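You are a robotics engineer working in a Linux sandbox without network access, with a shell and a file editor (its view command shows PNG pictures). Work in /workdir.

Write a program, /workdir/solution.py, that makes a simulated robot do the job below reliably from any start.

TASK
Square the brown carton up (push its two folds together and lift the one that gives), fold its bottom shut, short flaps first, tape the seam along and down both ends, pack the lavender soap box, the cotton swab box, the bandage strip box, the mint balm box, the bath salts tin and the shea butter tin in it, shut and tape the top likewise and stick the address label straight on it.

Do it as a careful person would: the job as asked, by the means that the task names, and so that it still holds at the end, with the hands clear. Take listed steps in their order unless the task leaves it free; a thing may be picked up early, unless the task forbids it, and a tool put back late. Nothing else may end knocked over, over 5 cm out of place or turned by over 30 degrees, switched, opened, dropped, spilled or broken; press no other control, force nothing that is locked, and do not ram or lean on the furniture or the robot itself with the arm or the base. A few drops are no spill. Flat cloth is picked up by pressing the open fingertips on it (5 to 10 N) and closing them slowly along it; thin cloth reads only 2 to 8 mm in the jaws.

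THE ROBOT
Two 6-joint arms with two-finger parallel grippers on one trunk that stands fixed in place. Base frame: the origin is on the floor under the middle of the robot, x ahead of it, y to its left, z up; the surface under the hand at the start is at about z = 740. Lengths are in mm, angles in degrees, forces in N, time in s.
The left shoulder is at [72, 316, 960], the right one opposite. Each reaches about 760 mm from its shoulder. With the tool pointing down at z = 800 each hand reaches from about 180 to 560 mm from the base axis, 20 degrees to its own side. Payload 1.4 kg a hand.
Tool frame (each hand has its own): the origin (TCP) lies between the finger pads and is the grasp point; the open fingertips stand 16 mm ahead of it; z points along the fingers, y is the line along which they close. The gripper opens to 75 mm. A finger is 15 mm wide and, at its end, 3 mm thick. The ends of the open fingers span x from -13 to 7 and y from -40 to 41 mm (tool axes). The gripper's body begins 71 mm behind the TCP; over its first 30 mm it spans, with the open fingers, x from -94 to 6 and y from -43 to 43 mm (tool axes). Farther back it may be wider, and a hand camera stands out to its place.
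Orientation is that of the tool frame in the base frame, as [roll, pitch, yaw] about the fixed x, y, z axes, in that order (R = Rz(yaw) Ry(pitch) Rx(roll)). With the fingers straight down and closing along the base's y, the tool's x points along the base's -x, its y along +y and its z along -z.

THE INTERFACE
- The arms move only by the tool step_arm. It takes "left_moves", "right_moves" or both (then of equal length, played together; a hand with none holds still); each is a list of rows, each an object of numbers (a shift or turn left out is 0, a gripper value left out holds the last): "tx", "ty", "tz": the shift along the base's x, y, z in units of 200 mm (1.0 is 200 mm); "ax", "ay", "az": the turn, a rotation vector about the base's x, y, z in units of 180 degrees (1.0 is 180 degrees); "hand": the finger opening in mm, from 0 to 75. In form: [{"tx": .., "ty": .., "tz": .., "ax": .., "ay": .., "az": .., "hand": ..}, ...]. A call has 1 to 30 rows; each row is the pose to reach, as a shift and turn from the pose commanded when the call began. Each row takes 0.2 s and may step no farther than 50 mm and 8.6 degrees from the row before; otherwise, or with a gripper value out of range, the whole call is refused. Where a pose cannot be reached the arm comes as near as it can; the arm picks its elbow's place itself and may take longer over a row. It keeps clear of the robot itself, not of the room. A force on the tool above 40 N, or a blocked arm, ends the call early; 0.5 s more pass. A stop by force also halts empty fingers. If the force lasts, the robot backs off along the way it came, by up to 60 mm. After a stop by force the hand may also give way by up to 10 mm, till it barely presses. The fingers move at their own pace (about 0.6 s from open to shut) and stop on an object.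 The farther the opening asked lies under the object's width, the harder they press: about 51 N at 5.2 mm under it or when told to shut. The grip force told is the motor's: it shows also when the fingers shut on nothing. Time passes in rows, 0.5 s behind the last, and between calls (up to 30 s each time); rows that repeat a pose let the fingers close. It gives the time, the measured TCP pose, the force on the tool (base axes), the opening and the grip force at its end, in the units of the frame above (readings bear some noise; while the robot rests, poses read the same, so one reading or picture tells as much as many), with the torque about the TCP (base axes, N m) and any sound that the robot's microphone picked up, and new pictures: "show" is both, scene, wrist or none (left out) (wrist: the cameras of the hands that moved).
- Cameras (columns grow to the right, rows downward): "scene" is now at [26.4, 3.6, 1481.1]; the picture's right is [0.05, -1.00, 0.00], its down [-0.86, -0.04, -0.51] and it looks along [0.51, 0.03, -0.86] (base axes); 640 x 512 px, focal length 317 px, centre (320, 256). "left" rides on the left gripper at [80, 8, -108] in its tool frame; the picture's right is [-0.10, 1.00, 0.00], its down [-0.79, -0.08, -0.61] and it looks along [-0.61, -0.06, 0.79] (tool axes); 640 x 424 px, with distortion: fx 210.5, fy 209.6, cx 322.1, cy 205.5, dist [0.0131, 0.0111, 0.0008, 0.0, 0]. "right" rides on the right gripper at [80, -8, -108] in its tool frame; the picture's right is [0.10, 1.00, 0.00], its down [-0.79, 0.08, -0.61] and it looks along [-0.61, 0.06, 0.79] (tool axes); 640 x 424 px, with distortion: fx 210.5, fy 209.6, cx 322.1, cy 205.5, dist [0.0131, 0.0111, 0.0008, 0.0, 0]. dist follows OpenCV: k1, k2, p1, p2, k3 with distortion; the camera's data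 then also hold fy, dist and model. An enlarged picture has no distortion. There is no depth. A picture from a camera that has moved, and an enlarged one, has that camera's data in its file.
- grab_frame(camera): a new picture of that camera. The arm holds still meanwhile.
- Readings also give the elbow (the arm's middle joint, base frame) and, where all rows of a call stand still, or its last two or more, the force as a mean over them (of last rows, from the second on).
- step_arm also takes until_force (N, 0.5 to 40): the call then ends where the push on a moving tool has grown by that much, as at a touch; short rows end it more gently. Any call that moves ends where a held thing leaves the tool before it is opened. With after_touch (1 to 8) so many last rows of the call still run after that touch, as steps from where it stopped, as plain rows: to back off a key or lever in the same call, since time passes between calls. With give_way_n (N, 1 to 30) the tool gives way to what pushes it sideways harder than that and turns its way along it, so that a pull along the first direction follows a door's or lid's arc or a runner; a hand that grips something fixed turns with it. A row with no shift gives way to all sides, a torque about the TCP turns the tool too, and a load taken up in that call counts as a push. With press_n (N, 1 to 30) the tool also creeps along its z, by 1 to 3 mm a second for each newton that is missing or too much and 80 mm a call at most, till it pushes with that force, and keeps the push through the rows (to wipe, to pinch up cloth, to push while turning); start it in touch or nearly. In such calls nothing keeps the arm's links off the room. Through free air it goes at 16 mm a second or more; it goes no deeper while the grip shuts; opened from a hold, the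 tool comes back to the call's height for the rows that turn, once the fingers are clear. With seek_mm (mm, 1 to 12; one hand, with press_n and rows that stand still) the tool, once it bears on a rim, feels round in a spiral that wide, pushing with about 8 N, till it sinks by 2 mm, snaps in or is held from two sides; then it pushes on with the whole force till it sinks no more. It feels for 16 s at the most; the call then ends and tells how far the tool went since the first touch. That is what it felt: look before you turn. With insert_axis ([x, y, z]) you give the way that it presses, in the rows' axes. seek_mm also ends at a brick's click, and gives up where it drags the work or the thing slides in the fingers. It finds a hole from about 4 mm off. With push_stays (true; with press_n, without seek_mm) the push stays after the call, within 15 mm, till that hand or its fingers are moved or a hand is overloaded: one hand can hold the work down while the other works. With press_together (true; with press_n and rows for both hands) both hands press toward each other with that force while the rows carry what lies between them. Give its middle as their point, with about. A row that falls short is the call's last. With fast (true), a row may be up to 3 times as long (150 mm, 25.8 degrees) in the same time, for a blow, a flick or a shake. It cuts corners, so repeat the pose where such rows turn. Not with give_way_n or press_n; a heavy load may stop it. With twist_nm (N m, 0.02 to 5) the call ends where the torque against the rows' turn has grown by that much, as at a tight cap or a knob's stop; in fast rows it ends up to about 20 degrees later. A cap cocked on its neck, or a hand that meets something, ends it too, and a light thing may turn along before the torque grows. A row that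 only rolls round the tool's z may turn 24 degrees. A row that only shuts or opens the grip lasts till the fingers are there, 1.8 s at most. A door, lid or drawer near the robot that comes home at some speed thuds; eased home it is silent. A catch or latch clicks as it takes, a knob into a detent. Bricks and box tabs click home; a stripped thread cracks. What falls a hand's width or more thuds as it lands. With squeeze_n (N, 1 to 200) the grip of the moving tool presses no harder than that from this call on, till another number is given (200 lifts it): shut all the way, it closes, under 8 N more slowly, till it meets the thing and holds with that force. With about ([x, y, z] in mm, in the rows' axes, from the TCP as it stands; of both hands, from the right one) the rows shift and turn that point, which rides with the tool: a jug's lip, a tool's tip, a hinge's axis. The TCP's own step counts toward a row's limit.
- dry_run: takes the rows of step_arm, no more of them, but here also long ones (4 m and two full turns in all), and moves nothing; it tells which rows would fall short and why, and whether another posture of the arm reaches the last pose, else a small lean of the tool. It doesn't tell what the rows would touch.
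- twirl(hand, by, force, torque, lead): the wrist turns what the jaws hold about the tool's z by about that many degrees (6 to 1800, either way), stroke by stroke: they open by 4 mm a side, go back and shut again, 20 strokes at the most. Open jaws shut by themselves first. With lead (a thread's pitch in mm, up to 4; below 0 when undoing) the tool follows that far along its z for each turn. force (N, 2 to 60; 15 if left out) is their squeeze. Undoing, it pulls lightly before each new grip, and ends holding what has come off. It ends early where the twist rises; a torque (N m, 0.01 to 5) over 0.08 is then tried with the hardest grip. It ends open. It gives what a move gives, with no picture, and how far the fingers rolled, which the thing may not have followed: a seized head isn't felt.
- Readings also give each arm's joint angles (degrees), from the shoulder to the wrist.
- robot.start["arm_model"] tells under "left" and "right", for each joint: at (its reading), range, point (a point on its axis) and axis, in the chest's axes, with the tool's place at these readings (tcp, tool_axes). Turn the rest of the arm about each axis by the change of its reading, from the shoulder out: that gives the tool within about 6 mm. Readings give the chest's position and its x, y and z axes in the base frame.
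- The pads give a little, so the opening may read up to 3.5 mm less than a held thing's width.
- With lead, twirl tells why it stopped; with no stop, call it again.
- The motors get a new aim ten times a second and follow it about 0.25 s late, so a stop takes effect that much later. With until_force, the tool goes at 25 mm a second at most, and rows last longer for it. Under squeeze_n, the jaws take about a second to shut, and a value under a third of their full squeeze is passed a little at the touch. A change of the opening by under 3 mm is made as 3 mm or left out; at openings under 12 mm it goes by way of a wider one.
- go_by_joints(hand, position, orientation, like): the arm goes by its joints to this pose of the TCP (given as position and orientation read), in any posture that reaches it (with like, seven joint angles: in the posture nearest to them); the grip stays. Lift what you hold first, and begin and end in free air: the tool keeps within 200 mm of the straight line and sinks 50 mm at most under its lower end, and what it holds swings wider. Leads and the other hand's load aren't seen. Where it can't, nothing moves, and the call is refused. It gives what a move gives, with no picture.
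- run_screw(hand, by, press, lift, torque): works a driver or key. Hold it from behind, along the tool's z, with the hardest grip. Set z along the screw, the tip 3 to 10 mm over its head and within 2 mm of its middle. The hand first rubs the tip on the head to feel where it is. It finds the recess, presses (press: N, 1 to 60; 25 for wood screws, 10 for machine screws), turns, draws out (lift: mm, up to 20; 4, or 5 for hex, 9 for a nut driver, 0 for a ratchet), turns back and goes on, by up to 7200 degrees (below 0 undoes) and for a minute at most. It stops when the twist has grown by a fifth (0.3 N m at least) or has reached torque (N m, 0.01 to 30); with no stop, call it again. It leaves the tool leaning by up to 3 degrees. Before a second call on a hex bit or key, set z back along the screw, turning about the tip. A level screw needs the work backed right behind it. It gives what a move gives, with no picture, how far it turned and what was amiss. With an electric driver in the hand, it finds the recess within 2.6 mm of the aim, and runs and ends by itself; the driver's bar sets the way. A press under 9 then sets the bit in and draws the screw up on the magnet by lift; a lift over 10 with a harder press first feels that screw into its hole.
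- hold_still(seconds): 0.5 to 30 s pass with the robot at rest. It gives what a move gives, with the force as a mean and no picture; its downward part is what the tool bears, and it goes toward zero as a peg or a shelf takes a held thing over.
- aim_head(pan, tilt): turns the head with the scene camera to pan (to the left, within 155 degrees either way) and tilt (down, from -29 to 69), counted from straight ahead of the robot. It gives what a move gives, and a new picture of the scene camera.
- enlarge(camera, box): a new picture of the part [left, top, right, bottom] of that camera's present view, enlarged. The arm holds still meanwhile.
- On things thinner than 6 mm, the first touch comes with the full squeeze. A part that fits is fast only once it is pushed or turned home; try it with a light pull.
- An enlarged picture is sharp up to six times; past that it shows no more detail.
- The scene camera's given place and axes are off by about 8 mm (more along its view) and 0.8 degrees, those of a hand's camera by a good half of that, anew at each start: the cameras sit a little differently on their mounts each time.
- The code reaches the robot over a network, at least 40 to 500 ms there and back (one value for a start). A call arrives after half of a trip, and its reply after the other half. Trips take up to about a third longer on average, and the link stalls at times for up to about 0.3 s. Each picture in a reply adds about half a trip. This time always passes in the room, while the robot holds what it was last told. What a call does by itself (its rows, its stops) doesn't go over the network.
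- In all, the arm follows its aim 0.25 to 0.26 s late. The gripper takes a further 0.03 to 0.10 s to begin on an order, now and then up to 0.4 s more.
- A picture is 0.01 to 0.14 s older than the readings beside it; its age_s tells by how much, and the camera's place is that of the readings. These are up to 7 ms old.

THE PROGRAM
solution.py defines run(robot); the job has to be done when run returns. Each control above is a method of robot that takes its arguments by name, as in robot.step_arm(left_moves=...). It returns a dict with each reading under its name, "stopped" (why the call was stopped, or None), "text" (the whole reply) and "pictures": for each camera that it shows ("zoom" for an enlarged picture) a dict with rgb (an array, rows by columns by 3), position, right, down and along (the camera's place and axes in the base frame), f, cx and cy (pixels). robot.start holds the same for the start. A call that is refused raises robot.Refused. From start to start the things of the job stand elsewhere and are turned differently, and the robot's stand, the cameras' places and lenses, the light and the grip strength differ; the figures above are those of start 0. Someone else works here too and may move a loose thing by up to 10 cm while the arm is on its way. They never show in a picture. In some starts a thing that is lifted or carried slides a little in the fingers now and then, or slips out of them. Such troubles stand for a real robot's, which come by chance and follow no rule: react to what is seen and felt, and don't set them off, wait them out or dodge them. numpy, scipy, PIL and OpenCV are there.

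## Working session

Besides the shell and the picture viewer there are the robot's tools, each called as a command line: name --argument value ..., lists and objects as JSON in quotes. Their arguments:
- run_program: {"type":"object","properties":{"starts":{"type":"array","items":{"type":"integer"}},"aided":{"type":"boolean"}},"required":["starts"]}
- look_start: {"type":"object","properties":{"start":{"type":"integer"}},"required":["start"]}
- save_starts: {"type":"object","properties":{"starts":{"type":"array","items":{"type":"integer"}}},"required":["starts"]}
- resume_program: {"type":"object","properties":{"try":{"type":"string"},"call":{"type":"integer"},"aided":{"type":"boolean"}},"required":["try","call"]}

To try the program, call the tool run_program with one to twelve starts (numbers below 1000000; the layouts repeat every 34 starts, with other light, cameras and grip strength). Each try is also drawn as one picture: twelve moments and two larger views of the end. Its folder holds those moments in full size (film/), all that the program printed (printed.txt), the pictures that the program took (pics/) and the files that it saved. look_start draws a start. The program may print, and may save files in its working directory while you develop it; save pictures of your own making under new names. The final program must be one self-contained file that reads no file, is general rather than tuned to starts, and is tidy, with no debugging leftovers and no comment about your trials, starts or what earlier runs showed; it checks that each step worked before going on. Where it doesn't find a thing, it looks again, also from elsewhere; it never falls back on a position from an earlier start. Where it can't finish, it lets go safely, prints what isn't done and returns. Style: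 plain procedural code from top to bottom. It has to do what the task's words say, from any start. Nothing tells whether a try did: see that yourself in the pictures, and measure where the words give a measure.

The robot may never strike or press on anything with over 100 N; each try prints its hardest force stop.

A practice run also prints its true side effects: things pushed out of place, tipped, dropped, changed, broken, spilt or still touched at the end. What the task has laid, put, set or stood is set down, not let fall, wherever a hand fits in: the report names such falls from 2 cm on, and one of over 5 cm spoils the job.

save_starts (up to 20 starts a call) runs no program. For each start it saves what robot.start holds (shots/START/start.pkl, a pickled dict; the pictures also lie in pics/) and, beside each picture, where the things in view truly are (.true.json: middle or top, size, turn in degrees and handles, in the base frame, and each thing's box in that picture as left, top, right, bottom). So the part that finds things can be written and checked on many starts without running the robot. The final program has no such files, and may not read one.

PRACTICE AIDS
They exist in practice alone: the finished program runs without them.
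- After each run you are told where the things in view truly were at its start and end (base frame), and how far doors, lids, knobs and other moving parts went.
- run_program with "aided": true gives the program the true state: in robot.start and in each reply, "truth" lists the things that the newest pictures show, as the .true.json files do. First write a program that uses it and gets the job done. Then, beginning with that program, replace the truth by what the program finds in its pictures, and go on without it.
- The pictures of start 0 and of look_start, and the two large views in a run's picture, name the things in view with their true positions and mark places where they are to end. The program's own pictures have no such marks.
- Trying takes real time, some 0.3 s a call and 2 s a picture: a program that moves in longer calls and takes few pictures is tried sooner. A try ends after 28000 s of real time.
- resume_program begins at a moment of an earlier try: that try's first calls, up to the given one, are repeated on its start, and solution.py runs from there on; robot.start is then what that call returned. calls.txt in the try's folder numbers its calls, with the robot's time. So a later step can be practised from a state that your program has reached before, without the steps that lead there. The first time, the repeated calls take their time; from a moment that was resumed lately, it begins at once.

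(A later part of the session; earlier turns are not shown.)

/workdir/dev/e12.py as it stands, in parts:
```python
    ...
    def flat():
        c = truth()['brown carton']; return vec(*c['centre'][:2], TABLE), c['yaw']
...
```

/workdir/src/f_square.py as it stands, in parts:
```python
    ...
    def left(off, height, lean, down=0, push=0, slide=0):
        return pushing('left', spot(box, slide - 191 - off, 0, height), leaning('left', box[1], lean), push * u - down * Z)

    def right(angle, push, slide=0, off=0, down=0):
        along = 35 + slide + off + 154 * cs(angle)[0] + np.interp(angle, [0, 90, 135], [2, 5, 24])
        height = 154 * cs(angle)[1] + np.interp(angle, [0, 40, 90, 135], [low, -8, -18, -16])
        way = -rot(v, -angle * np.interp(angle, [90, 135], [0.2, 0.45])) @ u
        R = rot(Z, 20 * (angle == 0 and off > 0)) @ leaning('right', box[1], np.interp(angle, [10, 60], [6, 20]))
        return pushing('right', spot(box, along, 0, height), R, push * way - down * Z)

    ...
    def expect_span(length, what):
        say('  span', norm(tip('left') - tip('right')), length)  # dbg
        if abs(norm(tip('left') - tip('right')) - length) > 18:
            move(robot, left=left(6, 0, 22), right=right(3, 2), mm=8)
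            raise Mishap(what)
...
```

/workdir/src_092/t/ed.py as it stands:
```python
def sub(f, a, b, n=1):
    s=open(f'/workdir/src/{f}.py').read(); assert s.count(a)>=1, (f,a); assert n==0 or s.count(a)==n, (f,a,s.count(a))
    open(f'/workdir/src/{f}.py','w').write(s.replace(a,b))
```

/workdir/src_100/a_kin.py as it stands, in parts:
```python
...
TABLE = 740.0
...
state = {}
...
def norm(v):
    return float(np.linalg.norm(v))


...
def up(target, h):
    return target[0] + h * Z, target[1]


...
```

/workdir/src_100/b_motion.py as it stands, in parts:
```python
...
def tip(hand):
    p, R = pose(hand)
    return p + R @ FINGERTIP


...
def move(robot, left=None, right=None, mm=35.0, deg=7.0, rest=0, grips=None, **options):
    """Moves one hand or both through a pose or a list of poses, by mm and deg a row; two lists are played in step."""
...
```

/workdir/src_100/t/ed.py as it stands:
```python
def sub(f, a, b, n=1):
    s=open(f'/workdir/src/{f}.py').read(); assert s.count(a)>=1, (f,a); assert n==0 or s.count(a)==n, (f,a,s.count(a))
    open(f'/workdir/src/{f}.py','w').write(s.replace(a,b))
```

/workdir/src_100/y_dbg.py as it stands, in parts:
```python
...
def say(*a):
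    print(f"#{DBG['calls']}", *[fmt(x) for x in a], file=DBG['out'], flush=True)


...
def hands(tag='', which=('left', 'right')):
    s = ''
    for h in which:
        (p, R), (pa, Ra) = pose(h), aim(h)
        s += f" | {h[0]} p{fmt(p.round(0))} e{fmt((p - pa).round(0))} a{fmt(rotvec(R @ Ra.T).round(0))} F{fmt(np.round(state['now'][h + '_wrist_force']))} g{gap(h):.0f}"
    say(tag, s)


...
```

```bash
cd /workdir; cat runs/105_start143/log.txt | cut -c1-200 | sed -n 8,60p
```

```text
#74 -0.88
#75   off 12 -1.10 0 401.58
#76   off 10 -1.11 1.10 400.06
#77   off 7 0.71 2.21 397.29
#78   off -12 2.16 1.51 378.77
#79   10 N 3.48
#79   span 364.34 366
#80 cracked  | l p[485 175 755] e[1 53 -20] a[15 -1 -1] F[-4 25 7] g0 | r p[488 -186 794] e[1 -58 -21] a[-16 -2 2] F[1 -22 3] g0
#81 cracked c[486 66 742] y-90.0 t0 lw=13 lbf=0 ltf=0 rbf=-0 btf=0
#83 released  | l p[486 184 753] e[-1 -5 6] a[-2 1 0] F[-5 1 5] g0 | r p[493 -217 762] e[1 0 1] a[0 -0 -0] F[0 0 1] g0
#84 released c[487 66 742] y-89.0 t0 lw=2 lbf=0 ltf=0 rbf=0 fbf=0
#85 squeezed  | l p[486 181 755] e[-1 17 -2] a[4 0 -0] F[2 9 6] g0 | r p[490 -193 761] e[-2 -22 -3] a[-6 0 1] F[4 -8 2] g0
#86 squeezed c[487 66 742] y-89.0 t0 lw=2 rbf=0 lbf=0 ltf=0 bbf=0
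#86   span 364.86 368
#87 squeezed  | l p[485 176 755] e[-0 46 -16] a[12 -1 -1] F[5 22 7] g0 | r p[491 -188 762] e[-0 -55 -12] a[-15 -1 2] F[-4 -22 0] g0
#88 squeezed c[487 66 742] y-89.0 t0 lw=2 rbf=0 lbf=0 ltf=0 bbf=0
#88   span 355.80 358
#89 9  | l p[485 176 755] e[-0 46 -16] a[12 -1 -1] F[4 20 6] g0 | r p[490 -187 781] e[-1 -55 -15] a[-14 -1 3] F[2 -19 -1] g0
#90 9 c[487 66 742] y-89.0 t0 lw=9 lbf=0 rbf=0 ltf=0 bbf=0
#91 68  | l p[486 182 754] e[-1 9 1] a[2 -0 -0] F[-3 5 6] g0 | r p[488 -112 892] e[-3 -14 4] a[-3 -0 0] F[-3 -10 11] g0
#91   span 314.00 310
#92 68 c[487 64 743] y-89.0 t0 lw=66 lbf=0 ltf=0 rbf=0 rtf=-0
#95 135  | l p[486 70 753] e[-0 8 -13] a[4 0 1] F[0 4 -6] g0 | r p[485 -87 864] e[-7 -3 21] a[2 1 -0] F[1 -12 27] g0
#96 135 c[486 -75 746] y-90.0 t2 lw=135 lbf=0 ltf=4 rtf=-0 rbf=0
#101   saw tube [485.8 -79.1] -90.4 score 1.10 0.70 err [-1.2 5.9] 0.6
#101 c[487 -85 742] y-91.0 t0 rbf=0
#102 == stage 3 standing it bottom up t=206
#103 END c[487 -85 742] y-91.0 t0 rbf=0
#103 END [530 -448 824] y-90.0 t0 None
```

```bash
cd /workdir; grep -hE "^#[0-9]+ (68|135)  " runs/100_*/log.txt runs/092_*/log.txt runs/090_*/log.txt | grep -A1 -E "68 .*r p\[[0-9]+ -?[0-9]+ (88[3-9]|89)" | grep -v "^--" | awk '{print}' | sed -E 's/ g0//g' | cut -c1-150 | head -40; grep -hE "saw tube" runs/100_*/log.txt runs/092_*/log.txt | head -20
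```

```text
#100 68  | l p[482 207 754] e[-3 10 1] a[2 1 -0] F[1 4 6] | r p[472 -81 886] e[-1 -7 -2] a[-2 0 1] F[0 -2 1]
#103 135  | l p[479 95 758] e[1 9 -8] a[3 -1 0] F[-2 7 -4] | r p[469 -74 851] e[-6 -14 7] a[-3 1 0] F[-4 -11 15]
#79 68  | l p[438 184 754] e[-3 10 1] a[2 0 -0] F[0 5 6] | r p[449 -105 885] e[-0 -6 -3] a[-2 -0 0] F[4 -0 1]
#82 135  | l p[442 73 754] e[0 9 -11] a[4 0 1] F[-0 5 -6] | r p[444 -91 858] e[-5 -7 13] a[-0 1 -0] F[-0 -10 23]
#79 68  | l p[488 209 753] e[-0 8 0] a[2 -0 -0] F[-2 3 5] | r p[484 -75 887] e[-2 -5 -1] a[-2 0 0] F[-5 -3 -1]
#82 135  | l p[486 97 757] e[1 7 -9] a[3 -0 0] F[-2 5 -5] | r p[481 -69 855] e[-6 -13 11] a[-2 1 0] F[2 -10 18]
#121 68  | l p[491 209 754] e[-0 10 1] a[2 -0 -0] F[-2 5 8] | r p[488 -80 886] e[-2 -7 -2] a[-2 0 0] F[3 -2 1]
#124 135  | l p[489 95 756] e[0 7 -10] a[3 -0 1] F[0 4 -6] | r p[485 -68 857] e[-6 -9 14] a[-0 1 0] F[1 -9 18]
#79 68  | l p[445 130 754] e[-1 9 0] a[2 0 -0] F[-3 6 4] | r p[440 -158 887] e[-1 -6 -1] a[-2 0 0] F[-6 -2 0]
#82 135  | l p[443 20 752] e[1 9 -13] a[4 1 2] F[0 5 -7] | r p[437 -144 856] e[-6 -6 11] a[-0 1 0] F[-1 -10 21]
#121 68  | l p[491 131 755] e[-1 8 2] a[2 0 -0] F[3 5 10] | r p[489 -156 883] e[-1 -7 -4] a[-2 -0 0] F[-5 -3 0]
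#124 135  | l p[490 19 756] e[2 7 -9] a[3 0 1] F[-0 5 -4] | r p[485 -146 852] e[-6 -12 9] a[-2 1 0] F[3 -9 16]
#79 68  | l p[459 172 754] e[-0 10 0] a[3 -0 -1] F[-2 6 6] | r p[441 -117 886] e[-1 -7 -2] a[-2 -0 0] F[-4 -4 1]
#82 135  | l p[450 58 755] e[1 7 -10] a[4 -1 1] F[0 5 -6] | r p[436 -108 856] e[-7 -12 11] a[-1 1 0] F[1 -12 20]
#79 68  | l p[494 231 754] e[0 10 2] a[2 -0 -1] F[5 5 6] | r p[479 -57 887] e[-0 -8 -1] a[-2 -0 -0] F[-5 -4 0]
#82 135  | l p[487 118 754] e[1 8 -12] a[4 -0 1] F[-0 6 -6] | r p[475 -45 857] e[-6 -9 14] a[-0 1 0] F[-2 -9 23]
#79 68  | l p[432 139 754] e[-2 8 0] a[2 0 -0] F[-1 6 6] | r p[421 -149 886] e[-1 -6 -2] a[-2 0 0] F[-2 -2 1]
#82 135  | l p[427 28 756] e[1 7 -9] a[3 -0 1] F[-0 6 -6] | r p[415 -141 853] e[-7 -13 8] a[-2 1 0] F[-1 -11 18]
#79 68  | l p[465 207 754] e[-1 10 1] a[2 0 -0] F[-4 4 5] | r p[480 -80 887] e[1 -6 -1] a[-2 -1 0] F[-5 -4 1]
#82 135  | l p[469 94 760] e[1 7 -6] a[2 -0 1] F[-2 6 -3] | r p[474 -77 850] e[-5 -17 6] a[-4 1 0] F[-4 -12 13]
#79 68  | l p[475 198 753] e[-0 10 -0] a[3 -0 -0] F[0 5 5] | r p[479 -90 887] e[0 -7 -1] a[-2 -1 0] F[-6 -4 1]
#82 135  | l p[475 86 755] e[1 8 -11] a[4 0 1] F[-1 4 -6] | r p[474 -77 857] e[-5 -8 14] a[-1 1 0] F[-2 -10 18]
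#80 68  | l p[471 172 754] e[-0 9 1] a[2 0 -0] F[4 4 6] | r p[452 -116 887] e[-1 -7 -1] a[-2 -0 0] F[2 -1 1]
#83 135  | l p[463 60 755] e[2 7 -11] a[3 -1 1] F[-1 5 -6] | r p[448 -106 855] e[-7 -11 11] a[-1 2 0] F[0 -11 21]
#86 68  | l p[502 229 756] e[-0 9 4] a[2 -0 -0] F[2 3 8] | r p[493 -55 888] e[1 -5 -0] a[-2 -0 0] F[2 -2 1]
#89 135  | l p[497 118 754] e[2 9 -11] a[3 -1 1] F[-3 4 -6] | r p[487 -45 857] e[-5 -9 13] a[-0 1 -0] F[1 -10 21]
#107 68  | l p[483 194 753] e[-1 10 0] a[2 -0 -0] F[-4 4 5] | r p[490 -94 886] e[-0 -7 -1] a[-2 -0 0] F[-6 -4 -1]
#110 135  | l p[485 80 760] e[2 6 -5] a[2 -0 1] F[-1 5 -3] | r p[485 -89 850] e[-6 -16 7] a[-3 1 0] F[4 -8 15]
#79 68  | l p[441 136 756] e[-2 8 2] a[2 1 -0] F[-1 5 7] | r p[444 -153 886] e[-0 -7 -2] a[-2 -0 0] F[5 -2 0]
#82 135  | l p[443 25 755] e[2 7 -10] a[3 -0 1] F[1 5 -5] | r p[440 -142 854] e[-6 -11 9] a[-2 1 0] F[4 -10 19]
#86 68  | l p[489 284 754] e[-1 10 2] a[3 0 -0] F[-2 5 6] | r p[489 -3 887] e[-1 -6 -2] a[-2 -0 0] F[-5 -6 -1]
#89 135  | l p[490 172 756] e[1 9 -10] a[3 -1 0] F[1 6 -6] | r p[485 5 857] e[-5 -11 15] a[-1 1 0] F[-2 -12 18]
#79 68  | l p[442 141 754] e[-1 9 -0] a[2 -0 -0] F[5 5 6] | r p[422 -148 885] e[-1 -6 -3] a[-2 -0 0] F[4 -3 0]
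#82 135  | l p[434 29 753] e[2 8 -12] a[4 -0 1] F[1 5 -8] | r p[418 -136 855] e[-8 -9 10] a[-1 2 0] F[-2 -12 23]
#107 68  | l p[465 206 755] e[-2 9 2] a[2 0 -0] F[4 5 8] | r p[475 -82 886] e[-1 -7 -2] a[-2 -0 0] F[-5 -4 -0]
#110 135  | l p[469 94 760] e[1 7 -5] a[2 -0 1] F[-4 7 -1] | r p[470 -82 843] e[-5 -22 -0] a[-5 1 1] F[-6 -12 6]
#79 68  | l p[489 205 754] e[-1 9 1] a[2 -0 -0] F[0 5 5] | r p[491 -83 887] e[-0 -7 -1] a[-2 -0 0] F[-4 -4 0]
#82 135  | l p[488 93 754] e[1 8 -11] a[4 -0 1] F[-1 5 -6] | r p[486 -70 858] e[-6 -9 14] a[-1 1 0] F[3 -9 22]
#79 68  | l p[443 183 754] e[-2 10 1] a[2 0 -0] F[2 5 7] | r p[446 -106 886] e[-0 -7 -1] a[-2 -0 0] F[-4 -4 1]
#82 135  | l p[443 72 753] e[1 9 -12] a[4 0 1] F[-1 6 -7] | r p[441 -93 857] e[-6 -9 13] a[-1 1 0] F[-1 -12 22]
#108   saw tube [473.5 -27.8] -93.4 score 1.11 0.73 err [-1.5 -2.8] -0.4
#87   saw tube [441.4 -55.3] -88.3 score 1.14 0.62 err [-0.6 3.7] -0.3
#87   saw tube [481.2 -26] -90.7 score 1.16 0.71 err [-1.8 5] 0.3
#129   saw tube [483.7 -33] -90.0 score 1.02 0.72 err [-2.3 7] 0.0
#87   saw tube [436.6 -108] -91.0 score 1.12 0.64 err [-3.4 3] 0.0
#129   saw tube [486.2 -99] -90.5 score 1.19 0.63 err [-1.8 4] 0.5
#87   saw tube [440.9 -66.5] -94.0 score 1.14 0.71 err [0.9 3.5] -0.0
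#87   saw tube [474.8 -8.6] -93.1 score 1.01 0.64 err [-0.2 8.4] -0.1
#87   saw tube [422.6 -91.4] -92.9 score 1.14 0.66 err [-1.4 3.6] 0.1
#87   saw tube [474.1 -27.1] -88.0 score 1.11 0.71 err [-0.9 -3.1] -0.0
#87   saw tube [473.5 -40.8] -89.1 score 1.09 0.70 err [-2.5 3.2] 0.9
```

```bash
cd /workdir; cp src_100/f_square.py src/f_square.py; python3 - <<'E'
import sys; sys.path.insert(0,'/workdir/src/t')
from ed import sub
sub('f_square','''so that it springs back to square.
    The right finger leans in at first: bearing on the fold's lower edge, it would lock the carton flat."""''','''so that it springs back to square.
    A push above or below the right fold's crease locks the carton flat, so the fingertip's edge is set at the crease's height."""''')
sub('f_square',"np.interp(angle, [15, 60], [-5, 20])","np.interp(angle, [0, 9, 60], [6, 14, 20])")
sub('f_square',"[low, -8, -18, -16]","[low, -4, -13, -10]")
sub('f_square','''    def expect_span(length, what):''','''    def expect_span(length, what, higher):''')
sub('f_square','''            move(robot, left=left(6, 0, 22), right=right(3, 2), mm=8)
''','''            move(robot, left=left(6, 0, 22), right=right(0, 2), mm=8)
            state['crease height'] = np.clip(state['crease height'] + higher, 6, 13)
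''')
sub('f_square','''    low = np.clip(tip('right')[2] - TABLE + 1, -6, 4)
''','''    low = np.clip(tip('right')[2] - TABLE, -7, 3) + state.setdefault('crease height', 9)
''')
sub('f_square','''    move(robot, right=[up(right(0, 0, off=12), 1), right(0, 3, -8)], mm=6)
    for force, span in (9, 370), (24, 356):
        move(robot, left=left(6, -1, 22, 5, force - 1), right=right(0, force, -8, down=2), mm=6, rest=1)
        hands('squeezed')  # dbg
        expect_span(span, 'the fingertips have missed the folds')
    move(robot, right=right(9, 24, -8), mm=3, rest=1)
''','''    move(robot, right=[right(0, 0, off=12), right(0, 0, -12)], mm=5, rest=1)
    say('  touch', tip('right')[2] - TABLE - low, norm(tip('left') - tip('right')))  # dbg
    move(robot, left=left(6, -1, 22, 5, 9), right=right(0, 10, -8), mm=6, rest=1)
    say('  10 N', tip('right')[2] - TABLE - low)  # dbg
    expect_span(366, 'the fingertips have missed the folds', -2.5)
    move(robot, left=[left(6, -1, 22, 6, f) for f in (9, 22)], right=[right(9, f, -8) for f in (10, 23)], mm=4, rest=2)
''')
sub('f_square',"'the carton tilts but does not open')","'the carton tilts but does not open', 2)")
E
sed -n 34,92p src/f_square.py; python3 src/mk.py last=2; sed -i 's/^    if DBG.get(.blind.):/    if DBG.get("blind"):/' src/y_dbg.py
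```

```text
def open_tube(robot):
    """Pushes the two folds together, lifts the right one and bends the tube past square, so that it springs back to square.
    A push above or below the right fold's crease locks the carton flat, so the fingertip's edge is set at the crease's height."""
    def left(off, height, lean, down=0, push=0, slide=0):
        return pushing('left', spot(box, slide - 191 - off, 0, height), leaning('left', box[1], lean), push * u - down * Z)

    def right(angle, push, slide=0, off=0, down=0):
        along = 35 + slide + off + 154 * cs(angle)[0] + np.interp(angle, [0, 90, 135], [2, 5, 24])
        height = 154 * cs(angle)[1] + np.interp(angle, [0, 40, 90, 135], [low, -4, -13, -10])
        way = -rot(v, -angle * np.interp(angle, [90, 135], [0.2, 0.45])) @ u
        R = rot(Z, 20 * (angle == 0 and off > 0)) @ leaning('right', box[1], np.interp(angle, [0, 9, 60], [6, 14, 20]))
        return pushing('right', spot(box, along, 0, height), R, push * way - down * Z)

    def expect_span(length, what, higher):
        say('  span', norm(tip('left') - tip('right')), length)  # dbg
        if abs(norm(tip('left') - tip('right')) - length) > 18:
            move(robot, left=left(6, 0, 22), right=right(0, 2), mm=8)
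            state['crease height'] = np.clip(state['crease height'] + higher, 6, 13)
            raise Mishap(what)
    slide_flat(robot)
    box, low, shift = state['carton'], -3, 115
    u, v = frame(box[1])
    move(robot, left=[left(6, h, 22) for h in (120, 20)], right=[up(right(0, 0, off=12), h) for h in (125, 25)], grips={'left': 0, 'right': 0})
    move(robot, left=[left(6, 0, 22), left(6, -2, 22, 6)], right=[right(0, 0, off=12, down=f) for f in (0, 6)], mm=6, rest=1)
    low = np.clip(tip('right')[2] - TABLE, -7, 3) + state.setdefault('crease height', 9)
    hands('down'); say(low)  # dbg
    move(robot, right=[right(0, 0, off=12), right(0, 0, -12)], mm=5, rest=1)
    say('  touch', tip('right')[2] - TABLE - low, norm(tip('left') - tip('right')))  # dbg
    move(robot, left=left(6, -1, 22, 5, 9), right=right(0, 10, -8), mm=6, rest=1)
    say('  10 N', tip('right')[2] - TABLE - low)  # dbg
    expect_span(366, 'the fingertips have missed the folds', -2.5)
    move(robot, left=[left(6, -1, 22, 6, f) for f in (9, 22)], right=[right(9, f, -8) for f in (10, 23)], mm=4, rest=2)
    hands('9'); see('9')  # dbg
    stages = ((20, 19), (35, 11), (50, 7), (68, 5))
    move(robot, left=[left(6, -1, 22, 5, f) for _, f in stages], right=[right(a, f, -8) for a, f in stages], mm=7, rest=1)
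    hands('68')  # dbg
    expect_span(310, 'the carton tilts but does not open', 2)
    see('68')  # dbg
    move(robot, left=[left(4, 14, 22, 0, 4), left(0, 14, 30, 0, 4, 0.6 * shift), left(0, 14, 55, 0, 4, shift)],
         right=[right(68, 4, -6), right(68, 4, 0.6 * shift), right(72, 4, shift)], mm=10, deg=4, rest=1)
    move(robot, left=left(2, 9, 55, 0, 6, shift), right=[right(a, 6, shift) for a in (75, 90, 105)], mm=8, rest=1)
    move(robot, right=[right(a, 7, shift) for a in (120, 135)], mm=8, rest=1)
    hands('135'); see('135')  # dbg
    wait(robot, 8)
    move(robot, left=left(8, 10, 55, slide=shift), right=[right(120, 3, shift), right(100, 0, shift, 4), right(85, 0, shift, 20)], mm=10)
    move(robot, left=[left(40, 30, 55, slide=shift), left(110, 200, 40, slide=shift)], right=up(right(85, 0, shift, 60), 130))
    park(robot)
    state['carton'] = spot(box, shift - 77), box[1]


def stand_up(robot, goal):
    """The left hand takes the lying carton by its upper near flap and stands it on its far end, at the goal."""
    box, depth = state['carton'], min(LYING[state['shape']][1], 246)
    edges = (spot(box, 0, depth / 2), box[1]), (spot(goal, 8, -80), goal[1])

    def hold(t, turn, tool_turn, back=0, lift=0):
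        edge, yaw = partway(*edges, t)
        u, v = frame(yaw)
```

```bash
cd /workdir; python3 src/mk.py
```

```text
(no output)
```

run_program --starts '[143,145,148,150,151,153,154,156]' --aided true

```text
start 143: the program ran to its end; ended at 1356 s after 581 calls; force stops 0; side effects: none; picture: runs/106_start143/film.png
truly, at the start (base frame, mm): brown carton middle [515.0, 59.0, 742.0], turned -96.0 degrees; lavender soap box middle [578.0, 444.0, 763.0], turned -92.0 degrees; brown carton inside top [473.0, 63.0, 818.0], turned -96.0 degrees; cotton swab box middle [574.0, 334.0, 764.0], turned -92.0 degrees; bandage strip box middle [493.0, 447.0, 762.0], turned -92.0 degrees; mint balm box middle [489.0, 337.0, 766.0], turned -92.0 degrees; bath salts tin middle [413.0, 450.0, 773.0], turned -92.0 degrees; shea butter tin middle [409.0, 340.0, 766.0], turned -92.0 degrees; address label middle [530.0, -448.0, 824.0], turned -90.0 degrees; brown carton back bottom flap middle [414.0, -82.0, 751.0], turned to 0.0 degrees (shut 90.0, open 0.0); brown carton right bottom flap middle [414.0, -117.0, 744.0], turned to -0.0 degrees (shut 90.0, open 0.0); brown carton front bottom flap middle [429.0, 68.0, 742.0], turned to 0.0 degrees (shut 90.0, open 0.0); brown carton left bottom flap middle [437.0, 102.0, 748.0], turned to 0.0 degrees (shut 90.0, open 0.0); brown carton back wall middle [500.0, -90.0, 751.0], turned to 178.0 degrees (shut 90.0, open 0.0); brown carton left wall middle [519.0, 94.0, 748.0], turned to 2.0 degrees (shut 90.0, open 0.0); brown carton back top flap middle [586.0, -99.0, 751.0], turned to 0.0 degrees (shut 90.0, open 0.0)
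truly, at the end (base frame, mm): brown carton middle [536.0, -65.0, 790.0], turned -121.0 degrees; lavender soap box middle [472.0, -110.0, 761.0], turned 66.0 degrees; brown carton inside top [470.0, -25.0, 748.0], turned -121.0 degrees; cotton swab box middle [537.0, 9.0, 762.0], turned -120.0 degrees; bandage strip box middle [417.0, -79.0, 760.0], turned 59.0 degrees; mint balm box middle [490.0, 45.0, 764.0], turned -120.0 degrees; bath salts tin middle [510.0, -52.0, 767.0], turned 146.0 degrees; shea butter tin middle [452.0, -19.0, 761.0], turned 147.0 degrees; address label middle [440.0, -8.0, 840.0], turned -29.0 degrees; toiletries work board middle [486.0, 393.0, 744.0], turned -92.0 degrees; packing work board middle [505.0, -385.0, 744.0], turned -90.0 degrees; label feeder middle [556.0, -448.0, 786.0], turned -90.0 degrees
truly, parts that move: brown carton back bottom flap turns from 90 (shut) to 0 (open) degrees: 0 at the start, -10.4 to 90.3 on the way, 90 at the end; brown carton right bottom flap turns from 90 (shut) to 0 (open) degrees: -0 at the start, -0 to 116.6 on the way, 89.7 at the end; brown carton front bottom flap turns from 90 (shut) to 0 (open) degrees: 0 at the start, -1.3 to 90.3 on the way, 90 at the end; brown carton left bottom flap turns from 90 (shut) to 0 (open) degrees: 0 at the start, 0 to 112.2 on the way, 89.7 at the end; brown carton back wall turns from 90 (shut) to 0 (open) degrees: 178 at the start, 45 to 178 on the way, 92.3 at the end; brown carton left wall turns from 90 (shut) to 0 (open) degrees: 2 at the start, 2 to 135 on the way, 87.7 at the end; brown carton back top flap turns from 90 (shut) to 0 (open) degrees: 0 at the start, -1.1 to 90.3 on the way, 90.2 at the end; brown carton left top flap turns from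 90 (shut) to 0 (open) degrees: 0 at the start, -0.6 to 107.5 on the way, 89.9 at the end

start 145: the program ran to its end; ended at 1339 s after 613 calls; force stops 0; side effects: none; picture: runs/106_start145/film.png
truly, at the start (base frame, mm): lavender soap box middle [557.0, 363.0, 763.0], turned 73.0 degrees; brown carton inside top [474.0, 113.0, 818.0], turned -104.0 degrees; cotton swab box middle [590.0, 468.0, 764.0], turned 73.0 degrees; bandage strip box middle [638.0, 338.0, 762.0], turned 73.0 degrees; mint balm box middle [671.0, 443.0, 766.0], turned 73.0 degrees; bath salts tin middle [714.0, 314.0, 773.0], turned 73.0 degrees; shea butter tin middle [747.0, 419.0, 766.0], turned 73.0 degrees; address label middle [568.0, -371.0, 824.0], turned -88.0 degrees; brown carton back bottom flap middle [394.0, -22.0, 751.0], turned to 0.0 degrees (shut 90.0, open 0.0); brown carton back wall middle [477.0, -43.0, 751.0], turned to 178.0 degrees (shut 90.0, open 0.0); brown carton front bottom flap middle [431.0, 124.0, 742.0], turned to 0.0 degrees (shut 90.0, open 0.0); brown carton left bottom flap middle [443.0, 157.0, 748.0], turned to 0.0 degrees (shut 90.0, open 0.0); brown carton back top flap middle [561.0, -64.0, 751.0], turned to 0.0 degrees (shut 90.0, open 0.0); brown carton left wall middle [523.0, 136.0, 748.0], turned to 2.0 degrees (shut 90.0, open 0.0); red tape gun middle [536.0, -246.0, 778.0], turned 2.0 degrees; brown carton front top flap middle [598.0, 81.0, 742.0], turned to 0.0 degrees (shut 90.0, open 0.0)
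truly, at the end (base frame, mm): brown carton middle [532.0, -58.0, 790.0], turned -121.0 degrees; lavender soap box middle [469.0, -105.0, 761.0], turned -121.0 degrees; brown carton inside top [466.0, -19.0, 748.0], turned -121.0 degrees; cotton swab box middle [535.0, 12.0, 762.0], turned 59.0 degrees; bandage strip box middle [413.0, -78.0, 760.0], turned -121.0 degrees; mint balm box middle [485.0, 43.0, 764.0], turned 59.0 degrees; bath salts tin middle [507.0, -45.0, 767.0], turned 50.0 degrees; shea butter tin middle [451.0, -11.0, 761.0], turned 52.0 degrees; address label middle [441.0, -1.0, 840.0], turned -30.0 degrees
truly, parts that move: brown carton back bottom flap turns from 90 (shut) to 0 (open) degrees: 0 at the start, -10 to 90.3 on the way, 90 at the end; brown carton back wall turns from 90 (shut) to 0 (open) degrees: 178 at the start, 45 to 178 on the way, 92.5 at the end; brown carton front bottom flap turns from 90 (shut) to 0 (open) degrees: 0 at the start, -0.8 to 90.3 on the way, 90 at the end; brown carton left bottom flap turns from 90 (shut) to 0 (open) degrees: 0 at the start, 0 to 109.7 on the way, 89.7 at the end; brown carton back top flap turns from 90 (shut) to 0 (open) degrees: 0 at the start, -1.3 to 90.3 on the way, 90.2 at the end; brown carton left wall turns from 90 (shut) to 0 (open) degrees: 2 at the start, 2 to 135 on the way, 87.5 at the end; brown carton front top flap turns from 90 (shut) to 0 (open) degrees: 0 at the start, -10.1 to 90.3 on the way, 90.2 at the end; brown carton left top flap turns from 90 (shut) to 0 (open) degrees: 0 at the start, 0 to 107.8 on the way, 89.9 at the end
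Mishap: the shea butter tin has been moved.

start 148: the program ran to its end; ended at 1226 s after 582 calls; force stops 0; side effects: none; picture: runs/106_start148/film.png
truly, at the start (base frame, mm): brown carton middle [418.0, 114.0, 742.0], turned -91.0 degrees; lavender soap box middle [471.0, 393.0, 763.0], turned 122.0 degrees; brown carton inside top [376.0, 115.0, 818.0], turned -91.0 degrees; cotton swab box middle [412.0, 486.0, 764.0], turned 122.0 degrees; bandage strip box middle [542.0, 439.0, 762.0], turned 122.0 degrees; mint balm box middle [484.0, 532.0, 766.0], turned 122.0 degrees; bath salts tin middle [610.0, 482.0, 773.0], turned 122.0 degrees; shea butter tin middle [551.0, 574.0, 766.0], turned 122.0 degrees; address label middle [480.0, -348.0, 824.0], turned -90.0 degrees; brown carton back bottom flap middle [328.0, -34.0, 751.0], turned to 0.0 degrees (shut 90.0, open 0.0); brown carton right bottom flap middle [331.0, -69.0, 744.0], turned to -0.0 degrees (shut 90.0, open 0.0); brown carton front bottom flap middle [332.0, 116.0, 742.0], turned to 0.0 degrees (shut 90.0, open 0.0); brown carton back wall middle [414.0, -36.0, 751.0], turned to 178.0 degrees (shut 90.0, open 0.0); brown carton left bottom flap middle [337.0, 151.0, 748.0], turned to 0.0 degrees (shut 90.0, open 0.0); brown carton left wall middle [419.0, 149.0, 748.0], turned to 2.0 degrees (shut 90.0, open 0.0); brown carton back top flap middle [501.0, -38.0, 751.0], turned to 0.0 degrees (shut 90.0, open 0.0)
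truly, at the end (base frame, mm): brown carton middle [533.0, -36.0, 790.0], turned -120.0 degrees; lavender soap box middle [472.0, -78.0, 761.0], turned 59.0 degrees; cotton swab box middle [534.0, 34.0, 762.0], turned -118.0 degrees; bandage strip box middle [416.0, -54.0, 760.0], turned 61.0 degrees; mint balm box middle [480.0, 70.0, 764.0], turned -119.0 degrees; bath salts tin middle [508.0, -23.0, 767.0], turned 101.0 degrees; shea butter tin middle [449.0, 16.0, 761.0], turned 83.0 degrees; address label middle [438.0, 19.0, 840.0], turned -30.0 degrees; label feeder middle [506.0, -348.0, 786.0], turned -90.0 degrees; toiletries work board middle [517.0, 488.0, 744.0], turned 122.0 degrees; packing work board middle [455.0, -285.0, 744.0], turned -90.0 degrees
truly, parts that move: brown carton back bottom flap turns from 90 (shut) to 0 (open) degrees: 0 at the start, -9.6 to 90.3 on the way, 90 at the end; brown carton right bottom flap turns from 90 (shut) to 0 (open) degrees: -0 at the start, -0 to 115.3 on the way, 89.7 at the end; brown carton front bottom flap turns from 90 (shut) to 0 (open) degrees: 0 at the start, -1.5 to 90.3 on the way, 90 at the end; brown carton back wall turns from 90 (shut) to 0 (open) degrees: 178 at the start, 45 to 178 on the way, 92.4 at the end; brown carton left bottom flap turns from 90 (shut) to 0 (open) degrees: 0 at the start, 0 to 111.7 on the way, 89.7 at the end; brown carton left wall turns from 90 (shut) to 0 (open) degrees: 2 at the start, 2 to 135 on the way, 87.6 at the end; brown carton back top flap turns from 90 (shut) to 0 (open) degrees: 0 at the start, -1.2 to 90.3 on the way, 90.3 at the end; brown carton left top flap turns from 90 (shut) to 0 (open) degrees: 0 at the start, 0 to 107.3 on the way, 89.9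 at the end
Mishap: the shea butter tin has been moved.

start 150: the program ran to its end; ended at 1380 s after 683 calls; force stops 0; side effects: cp gun on the floor; picture: runs/106_start150/film.png
truly, at the start (base frame, mm): brown carton middle [517.0, 58.0, 742.0], turned -66.0 degrees; lavender soap box middle [537.0, 267.0, 763.0], turned 169.0 degrees; brown carton inside top [479.0, 41.0, 818.0], turned -66.0 degrees; cotton swab box middle [429.0, 288.0, 764.0], turned 169.0 degrees; bandage strip box middle [554.0, 350.0, 762.0], turned 169.0 degrees; mint balm box middle [446.0, 372.0, 766.0], turned 169.0 degrees; bath salts tin middle [569.0, 428.0, 773.0], turned 169.0 degrees; shea butter tin middle [462.0, 450.0, 766.0], turned 169.0 degrees; address label middle [565.0, -434.0, 824.0], turned -88.0 degrees; brown carton left bottom flap middle [428.0, 56.0, 748.0], turned to 0.0 degrees (shut 90.0, open 0.0); brown carton front bottom flap middle [438.0, 23.0, 742.0], turned to 0.0 degrees (shut 90.0, open 0.0); brown carton back bottom flap middle [499.0, -114.0, 751.0], turned to 0.0 degrees (shut 90.0, open 0.0); brown carton left wall middle [503.0, 90.0, 748.0], turned to 2.0 degrees (shut 90.0, open 0.0); brown carton back wall middle [578.0, -79.0, 751.0], turned to 178.0 degrees (shut 90.0, open 0.0); brown carton left top flap middle [578.0, 123.0, 748.0], turned to 0.0 degrees (shut 90.0, open 0.0); brown carton front top flap middle [596.0, 93.0, 742.0], turned to 0.0 degrees (shut 90.0, open 0.0)
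truly, at the end (base frame, mm): brown carton middle [521.0, 36.0, 790.0], turned -40.0 degrees; lavender soap box middle [516.0, -82.0, 761.0], turned 140.0 degrees; brown carton inside top [471.0, -22.0, 748.0], turned -40.0 degrees; cotton swab box middle [552.0, -35.0, 762.0], turned 142.0 degrees; bandage strip box middle [406.0, 7.0, 760.0], turned -39.0 degrees; mint balm box middle [449.0, 58.0, 764.0], turned -40.0 degrees; bath salts tin middle [500.0, 17.0, 767.0], turned -130.0 degrees; shea butter tin middle [462.0, -38.0, 761.0], turned 115.0 degrees; address label middle [565.0, -434.0, 824.0], turned -88.0 degrees; toiletries work board middle [501.0, 366.0, 744.0], turned 169.0 degrees
truly, parts that move: brown carton left bottom flap turns from 90 (shut) to 0 (open) degrees: 0 at the start, 0 to 113.4 on the way, 89.7 at the end; brown carton front bottom flap turns from 90 (shut) to 0 (open) degrees: 0 at the start, -1 to 90.3 on the way, 90 at the end; brown carton back bottom flap turns from 90 (shut) to 0 (open) degrees: 0 at the start, -10.3 to 90.3 on the way, 90 at the end; brown carton left wall turns from 90 (shut) to 0 (open) degrees: 2 at the start, 2 to 135 on the way, 87.5 at the end; brown carton back wall turns from 90 (shut) to 0 (open) degrees: 178 at the start, 45 to 178 on the way, 92.5 at the end; brown carton left top flap turns from 90 (shut) to 0 (open) degrees: 0 at the start, -0.1 to 108.3 on the way, 90 at the end; brown carton front top flap turns from 90 (shut) to 0 (open) degrees: 0 at the start, -10.2 to 90.3 on the way, 90.3 at the end; brown carton back top flap turns from 90 (shut) to 0 (open) degrees: 0 at the start, -1.3 to 90.3 on the way, 90.3 at the end
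Mishap: stopped in row 7 (left hand): the held thing left the tool; the commanded pose is now the measured one.
Mishap: the lavender soap box has been moved.
Mishap: stopped in row 7 (left hand): the held thing left the tool; the commanded pose is now the measured one.
Mishap: the bath salts tin has been moved.
Mishap: stopped in row 4 (left hand): the held thing left the tool; the commanded pose is now the measured one.
Mishap: stopped in row 7 (right hand): the held thing left the tool; the commanded pose is now the measured one.
Stopped at taping the top: the tape gun is not to be seen. Not done: taping the top, putting the tape gun back, sticking the label on.

start 151: the program ran to its end; ended at 1437 s after 582 calls; force stops 0; side effects: none; picture: runs/106_start151/film.png
truly, at the start (base frame, mm): brown carton middle [376.0, 0.0, 742.0], turned -77.0 degrees; lavender soap box middle [419.0, 401.0, 763.0], turned 15.0 degrees; brown carton inside top [335.0, -9.0, 818.0], turned -77.0 degrees; cotton swab box middle [525.0, 430.0, 764.0], turned 15.0 degrees; bandage strip box middle [441.0, 319.0, 762.0], turned 15.0 degrees; mint balm box middle [547.0, 348.0, 766.0], turned 15.0 degrees; bath salts tin middle [462.0, 242.0, 773.0], turned 15.0 degrees; shea butter tin middle [568.0, 271.0, 766.0], turned 15.0 degrees; address label middle [418.0, -492.0, 824.0], turned -87.0 degrees; brown carton left bottom flap middle [287.0, 16.0, 748.0], turned to 0.0 degrees (shut 90.0, open 0.0); brown carton front bottom flap middle [291.0, -19.0, 742.0], turned to 0.0 degrees (shut 90.0, open 0.0); brown carton left wall middle [368.0, 34.0, 748.0], turned to 2.0 degrees (shut 90.0, open 0.0); brown carton back bottom flap middle [325.0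, -165.0, 751.0], turned to 0.0 degrees (shut 90.0, open 0.0); brown carton back wall middle [409.0, -146.0, 751.0], turned to 178.0 degrees (shut 90.0, open 0.0); brown carton left top flap middle [448.0, 53.0, 748.0], turned to 0.0 degrees (shut 90.0, open 0.0); brown carton front top flap middle [460.0, 19.0, 742.0], turned to 0.0 degrees (shut 90.0, open 0.0)
truly, at the end (base frame, mm): brown carton middle [478.0, -60.0, 790.0], turned -122.0 degrees; lavender soap box middle [410.0, -104.0, 761.0], turned -122.0 degrees; brown carton inside top [412.0, -20.0, 748.0], turned -122.0 degrees; cotton swab box middle [478.0, 10.0, 762.0], turned 60.0 degrees; bandage strip box middle [358.0, -73.0, 760.0], turned -121.0 degrees; mint balm box middle [431.0, 45.0, 764.0], turned 60.0 degrees; bath salts tin middle [449.0, -50.0, 767.0], turned -107.0 degrees; shea butter tin middle [397.0, -14.0, 761.0], turned 155.0 degrees; address label middle [383.0, -5.0, 840.0], turned -29.0 degrees; label feeder middle [444.0, -491.0, 786.0], turned -87.0 degrees; packing work board middle [390.0, -431.0, 744.0], turned -87.0 degrees; red tape gun middle [382.0, -365.0, 778.0], turned 2.0 degrees; toiletries work board middle [496.0, 329.0, 744.0], turned 15.0 degrees
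truly, parts that move: brown carton left bottom flap turns from 90 (shut) to 0 (open) degrees: 0 at the start, 0 to 111.8 on the way, 89.7 at the end; brown carton front bottom flap turns from 90 (shut) to 0 (open) degrees: 0 at the start, -1.4 to 90.3 on the way, 90 at the end; brown carton left wall turns from 90 (shut) to 0 (open) degrees: 2 at the start, 2 to 135 on the way, 87.6 at the end; brown carton back bottom flap turns from 90 (shut) to 0 (open) degrees: 0 at the start, -10.6 to 90.3 on the way, 90 at the end; brown carton back wall turns from 90 (shut) to 0 (open) degrees: 178 at the start, 45 to 178 on the way, 92.4 at the end; brown carton left top flap turns from 90 (shut) to 0 (open) degrees: 0 at the start, -0.1 to 109.4 on the way, 90 at the end; brown carton front top flap turns from 90 (shut) to 0 (open) degrees: 0 at the start, -10.2 to 90.3 on the way, 90.2 at the end; brown carton back top flap turns from 90 (shut) to 0 (open) degrees: 0 at the start, -1.1 to 90.3 on the way, 90.3 at the end

start 153: the program ran to its end; ended at 1369 s after 596 calls; force stops 0; side effects: none; picture: runs/106_start153/film.png
truly, at the start (base frame, mm): lavender soap box middle [358.0, 386.0, 763.0], turned 96.0 degrees; brown carton inside top [401.0, 137.0, 818.0], turned -104.0 degrees; cotton swab box middle [346.0, 495.0, 764.0], turned 96.0 degrees; bandage strip box middle [443.0, 395.0, 762.0], turned 96.0 degrees; mint balm box middle [431.0, 504.0, 766.0], turned 96.0 degrees; bath salts tin middle [522.0, 403.0, 773.0], turned 96.0 degrees; shea butter tin middle [510.0, 512.0, 766.0], turned 96.0 degrees; address label middle [464.0, -390.0, 824.0], turned -88.0 degrees; brown carton back bottom flap middle [321.0, 3.0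, 751.0], turned to 0.0 degrees (shut 90.0, open 0.0); brown carton front bottom flap middle [358.0, 148.0, 742.0], turned to 0.0 degrees (shut 90.0, open 0.0); brown carton back wall middle [404.0, -18.0, 751.0], turned to 178.0 degrees (shut 90.0, open 0.0); brown carton left bottom flap middle [370.0, 181.0, 748.0], turned to 0.0 degrees (shut 90.0, open 0.0); brown carton left wall middle [450.0, 161.0, 748.0], turned to 2.0 degrees (shut 90.0, open 0.0); brown carton back top flap middle [488.0, -40.0, 751.0], turned to 0.0 degrees (shut 90.0, open 0.0); brown carton front top flap middle [525.0, 105.0, 742.0], turned to 0.0 degrees (shut 90.0, open 0.0); brown carton left top flap middle [530.0, 140.0, 748.0], turned to 0.0 degrees (shut 90.0, open 0.0)
truly, at the end (base frame, mm): brown carton middle [522.0, -62.0, 790.0], turned -119.0 degrees; lavender soap box middle [459.0, -110.0, 761.0], turned -118.0 degrees; cotton swab box middle [526.0, 12.0, 762.0], turned 63.0 degrees; bandage strip box middle [403.0, -80.0, 760.0], turned -119.0 degrees; mint balm box middle [471.0, 43.0, 764.0], turned 61.0 degrees; bath salts tin middle [494.0, -53.0, 767.0], turned -85.0 degrees; shea butter tin middle [437.0, -18.0, 761.0], turned -143.0 degrees; address label middle [428.0, -8.0, 840.0], turned -29.0 degrees; toiletries work board middle [442.0, 450.0, 744.0], turned 96.0 degrees; label feeder middle [490.0, -389.0, 786.0], turned -88.0 degrees; packing work board middle [437.0, -328.0, 744.0], turned -88.0 degrees; red tape gun middle [429.0, -265.0, 778.0], turned 1.0 degrees
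truly, parts that move: brown carton back bottom flap turns from 90 (shut) to 0 (open) degrees: 0 at the start, -9.8 to 90.3 on the way, 90 at the end; brown carton front bottom flap turns from 90 (shut) to 0 (open) degrees: 0 at the start, -1.3 to 90.3 on the way, 90 at the end; brown carton back wall turns from 90 (shut) to 0 (open) degrees: 178 at the start, 45 to 178 on the way, 92.4 at the end; brown carton left bottom flap turns from 90 (shut) to 0 (open) degrees: 0 at the start, 0 to 113.7 on the way, 89.7 at the end; brown carton left wall turns from 90 (shut) to 0 (open) degrees: 2 at the start, 2 to 135 on the way, 87.6 at the end; brown carton back top flap turns from 90 (shut) to 0 (open) degrees: 0 at the start, -1.3 to 90.3 on the way, 90.3 at the end; brown carton front top flap turns from 90 (shut) to 0 (open) degrees: 0 at the start, -10.9 to 90.3 on the way, 90.2 at the end; brown carton left top flap turns from 90 (shut) to 0 (open) degrees: 0 at the start, 0 to 108.5 on the way, 90 at the end
Mishap: stopped in row 7 (left hand): the held thing left the tool; the commanded pose is now the measured one.

start 154: the program ran to its end; ended at 1228 s after 591 calls; force stops 0; side effects: none; picture: runs/106_start154/film.png
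truly, at the start (base frame, mm): brown carton middle [408.0, 16.0, 742.0], turned -90.0 degrees; lavender soap box middle [524.0, 419.0, 763.0], turned -74.0 degrees; brown carton inside top [366.0, 16.0, 818.0], turned -90.0 degrees; cotton swab box middle [554.0, 313.0, 764.0], turned -74.0 degrees; bandage strip box middle [442.0, 395.0, 762.0], turned -74.0 degrees; mint balm box middle [473.0, 290.0, 766.0], turned -74.0 degrees; bath salts tin middle [365.0, 373.0, 773.0], turned -74.0 degrees; shea butter tin middle [396.0, 267.0, 766.0], turned -74.0 degrees; address label middle [465.0, -442.0, 824.0], turned -88.0 degrees; brown carton back bottom flap middle [321.0, -134.0, 751.0], turned to 0.0 degrees (shut 90.0, open 0.0); brown carton front bottom flap middle [321.0, 16.0, 742.0], turned to 0.0 degrees (shut 90.0, open 0.0); brown carton left bottom flap middle [325.0, 51.0, 748.0], turned to 0.0 degrees (shut 90.0, open 0.0); brown carton back wall middle [407.0, -134.0, 751.0], turned to 178.0 degrees (shut 90.0, open 0.0); brown carton left wall middle [408.0, 51.0, 748.0], turned to 2.0 degrees (shut 90.0, open 0.0); brown carton back top flap middle [493.0, -134.0, 751.0], turned to 0.0 degrees (shut 90.0, open 0.0); brown carton front top flap middle [494.0, 15.0, 742.0], turned to 0.0 degrees (shut 90.0, open 0.0)
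truly, at the end (base frame, mm): brown carton middle [525.0, -60.0, 790.0], turned -120.0 degrees; lavender soap box middle [458.0, -105.0, 761.0], turned 61.0 degrees; cotton swab box middle [528.0, 15.0, 762.0], turned 62.0 degrees; bandage strip box middle [407.0, -79.0, 760.0], turned 59.0 degrees; mint balm box middle [475.0, 44.0, 764.0], turned 61.0 degrees; bath salts tin middle [501.0, -47.0, 767.0], turned 162.0 degrees; shea butter tin middle [445.0, -15.0, 761.0], turned 165.0 degrees; address label middle [429.0, -3.0, 840.0], turned -29.0 degrees; label feeder middle [492.0, -441.0, 786.0], turned -88.0 degrees; packing work board middle [438.0, -381.0, 744.0], turned -88.0 degrees; red tape gun middle [431.0, -317.0, 778.0], turned 1.0 degrees; toiletries work board middle [453.0, 341.0, 744.0], turned -74.0 degrees
truly, parts that move: brown carton back bottom flap turns from 90 (shut) to 0 (open) degrees: 0 at the start, -10.3 to 90.3 on the way, 90 at the end; brown carton front bottom flap turns from 90 (shut) to 0 (open) degrees: 0 at the start, -1.5 to 90.3 on the way, 90 at the end; brown carton left bottom flap turns from 90 (shut) to 0 (open) degrees: 0 at the start, 0 to 112 on the way, 89.7 at the end; brown carton back wall turns from 90 (shut) to 0 (open) degrees: 178 at the start, 45 to 178 on the way, 92.4 at the end; brown carton left wall turns from 90 (shut) to 0 (open) degrees: 2 at the start, 2 to 135 on the way, 87.6 at the end; brown carton back top flap turns from 90 (shut) to 0 (open) degrees: 0 at the start, -0.6 to 90.3 on the way, 90.3 at the end; brown carton front top flap turns from 90 (shut) to 0 (open) degrees: 0 at the start, -10.4 to 90.3 on the way, 90.2 at the end; brown carton left top flap turns from 90 (shut) to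 0 (open) degrees: 0 at the start, 0 to 107.8 on the way, 89.9 at the end
Mishap: the cotton swab box has been moved.

start 156: the program ran to its end; ended at 1260 s after 571 calls; force stops 0; side effects: none; picture: runs/106_start156/film.png
truly, at the start (base frame, mm): brown carton middle [410.0, 165.0, 742.0], turned -82.0 degrees; lavender soap box middle [407.0, 557.0, 763.0], turned 15.0 degrees; brown carton inside top [369.0, 159.0, 818.0], turned -82.0 degrees; cotton swab box middle [513.0, 585.0, 764.0], turned 15.0 degrees; bandage strip box middle [428.0, 475.0, 762.0], turned 15.0 degrees; mint balm box middle [535.0, 503.0, 766.0], turned 15.0 degrees; bath salts tin middle [449.0, 398.0, 773.0], turned 15.0 degrees; shea butter tin middle [555.0, 426.0, 766.0], turned 15.0 degrees; address label middle [515.0, -350.0, 824.0], turned -89.0 degrees; brown carton back bottom flap middle [345.0, 5.0, 751.0], turned to 0.0 degrees (shut 90.0, open 0.0); brown carton front bottom flap middle [325.0, 154.0, 742.0], turned to 0.0 degrees (shut 90.0, open 0.0); brown carton left bottom flap middle [324.0, 189.0, 748.0], turned to 0.0 degrees (shut 90.0, open 0.0); brown carton back wall middle [430.0, 16.0, 751.0], turned to 178.0 degrees (shut 90.0, open 0.0); brown carton left wall middle [406.0, 200.0, 748.0], turned to 2.0 degrees (shut 90.0, open 0.0); brown carton back top flap middle [516.0, 28.0, 751.0], turned to 0.0 degrees (shut 90.0, open 0.0); brown carton front top flap middle [496.0, 176.0, 742.0], turned to 0.0 degrees (shut 90.0, open 0.0)
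truly, at the end (base frame, mm): brown carton middle [535.0, -38.0, 790.0], turned -120.0 degrees; lavender soap box middle [471.0, -82.0, 761.0], turned -118.0 degrees; cotton swab box middle [536.0, 35.0, 762.0], turned 63.0 degrees; bandage strip box middle [417.0, -52.0, 760.0], turned -120.0 degrees; mint balm box middle [489.0, 66.0, 764.0], turned 60.0 degrees; bath salts tin middle [508.0, -27.0, 767.0], turned -104.0 degrees; shea butter tin middle [454.0, 8.0, 761.0], turned 140.0 degrees; address label middle [439.0, 9.0, 840.0], turned -30.0 degrees; toiletries work board middle [483.0, 484.0, 744.0], turned 15.0 degrees
truly, parts that move: brown carton back bottom flap turns from 90 (shut) to 0 (open) degrees: 0 at the start, -11 to 90.3 on the way, 90 at the end; brown carton front bottom flap turns from 90 (shut) to 0 (open) degrees: 0 at the start, -0.9 to 90.3 on the way, 90 at the end; brown carton left bottom flap turns from 90 (shut) to 0 (open) degrees: 0 at the start, 0 to 114 on the way, 89.7 at the end; brown carton back wall turns from 90 (shut) to 0 (open) degrees: 178 at the start, 45 to 178 on the way, 92.5 at the end; brown carton left wall turns from 90 (shut) to 0 (open) degrees: 2 at the start, 2 to 135 on the way, 87.5 at the end; brown carton back top flap turns from 90 (shut) to 0 (open) degrees: 0 at the start, -0.9 to 90.3 on the way, 90.3 at the end; brown carton front top flap turns from 90 (shut) to 0 (open) degrees: 0 at the start, -11.4 to 90.3 on the way, 90.2 at the end; brown carton left top flap turns from 90 (shut) to 0 (open) degrees: 0 at the start, 0 to 109.3 on the way, 90 at the end
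```

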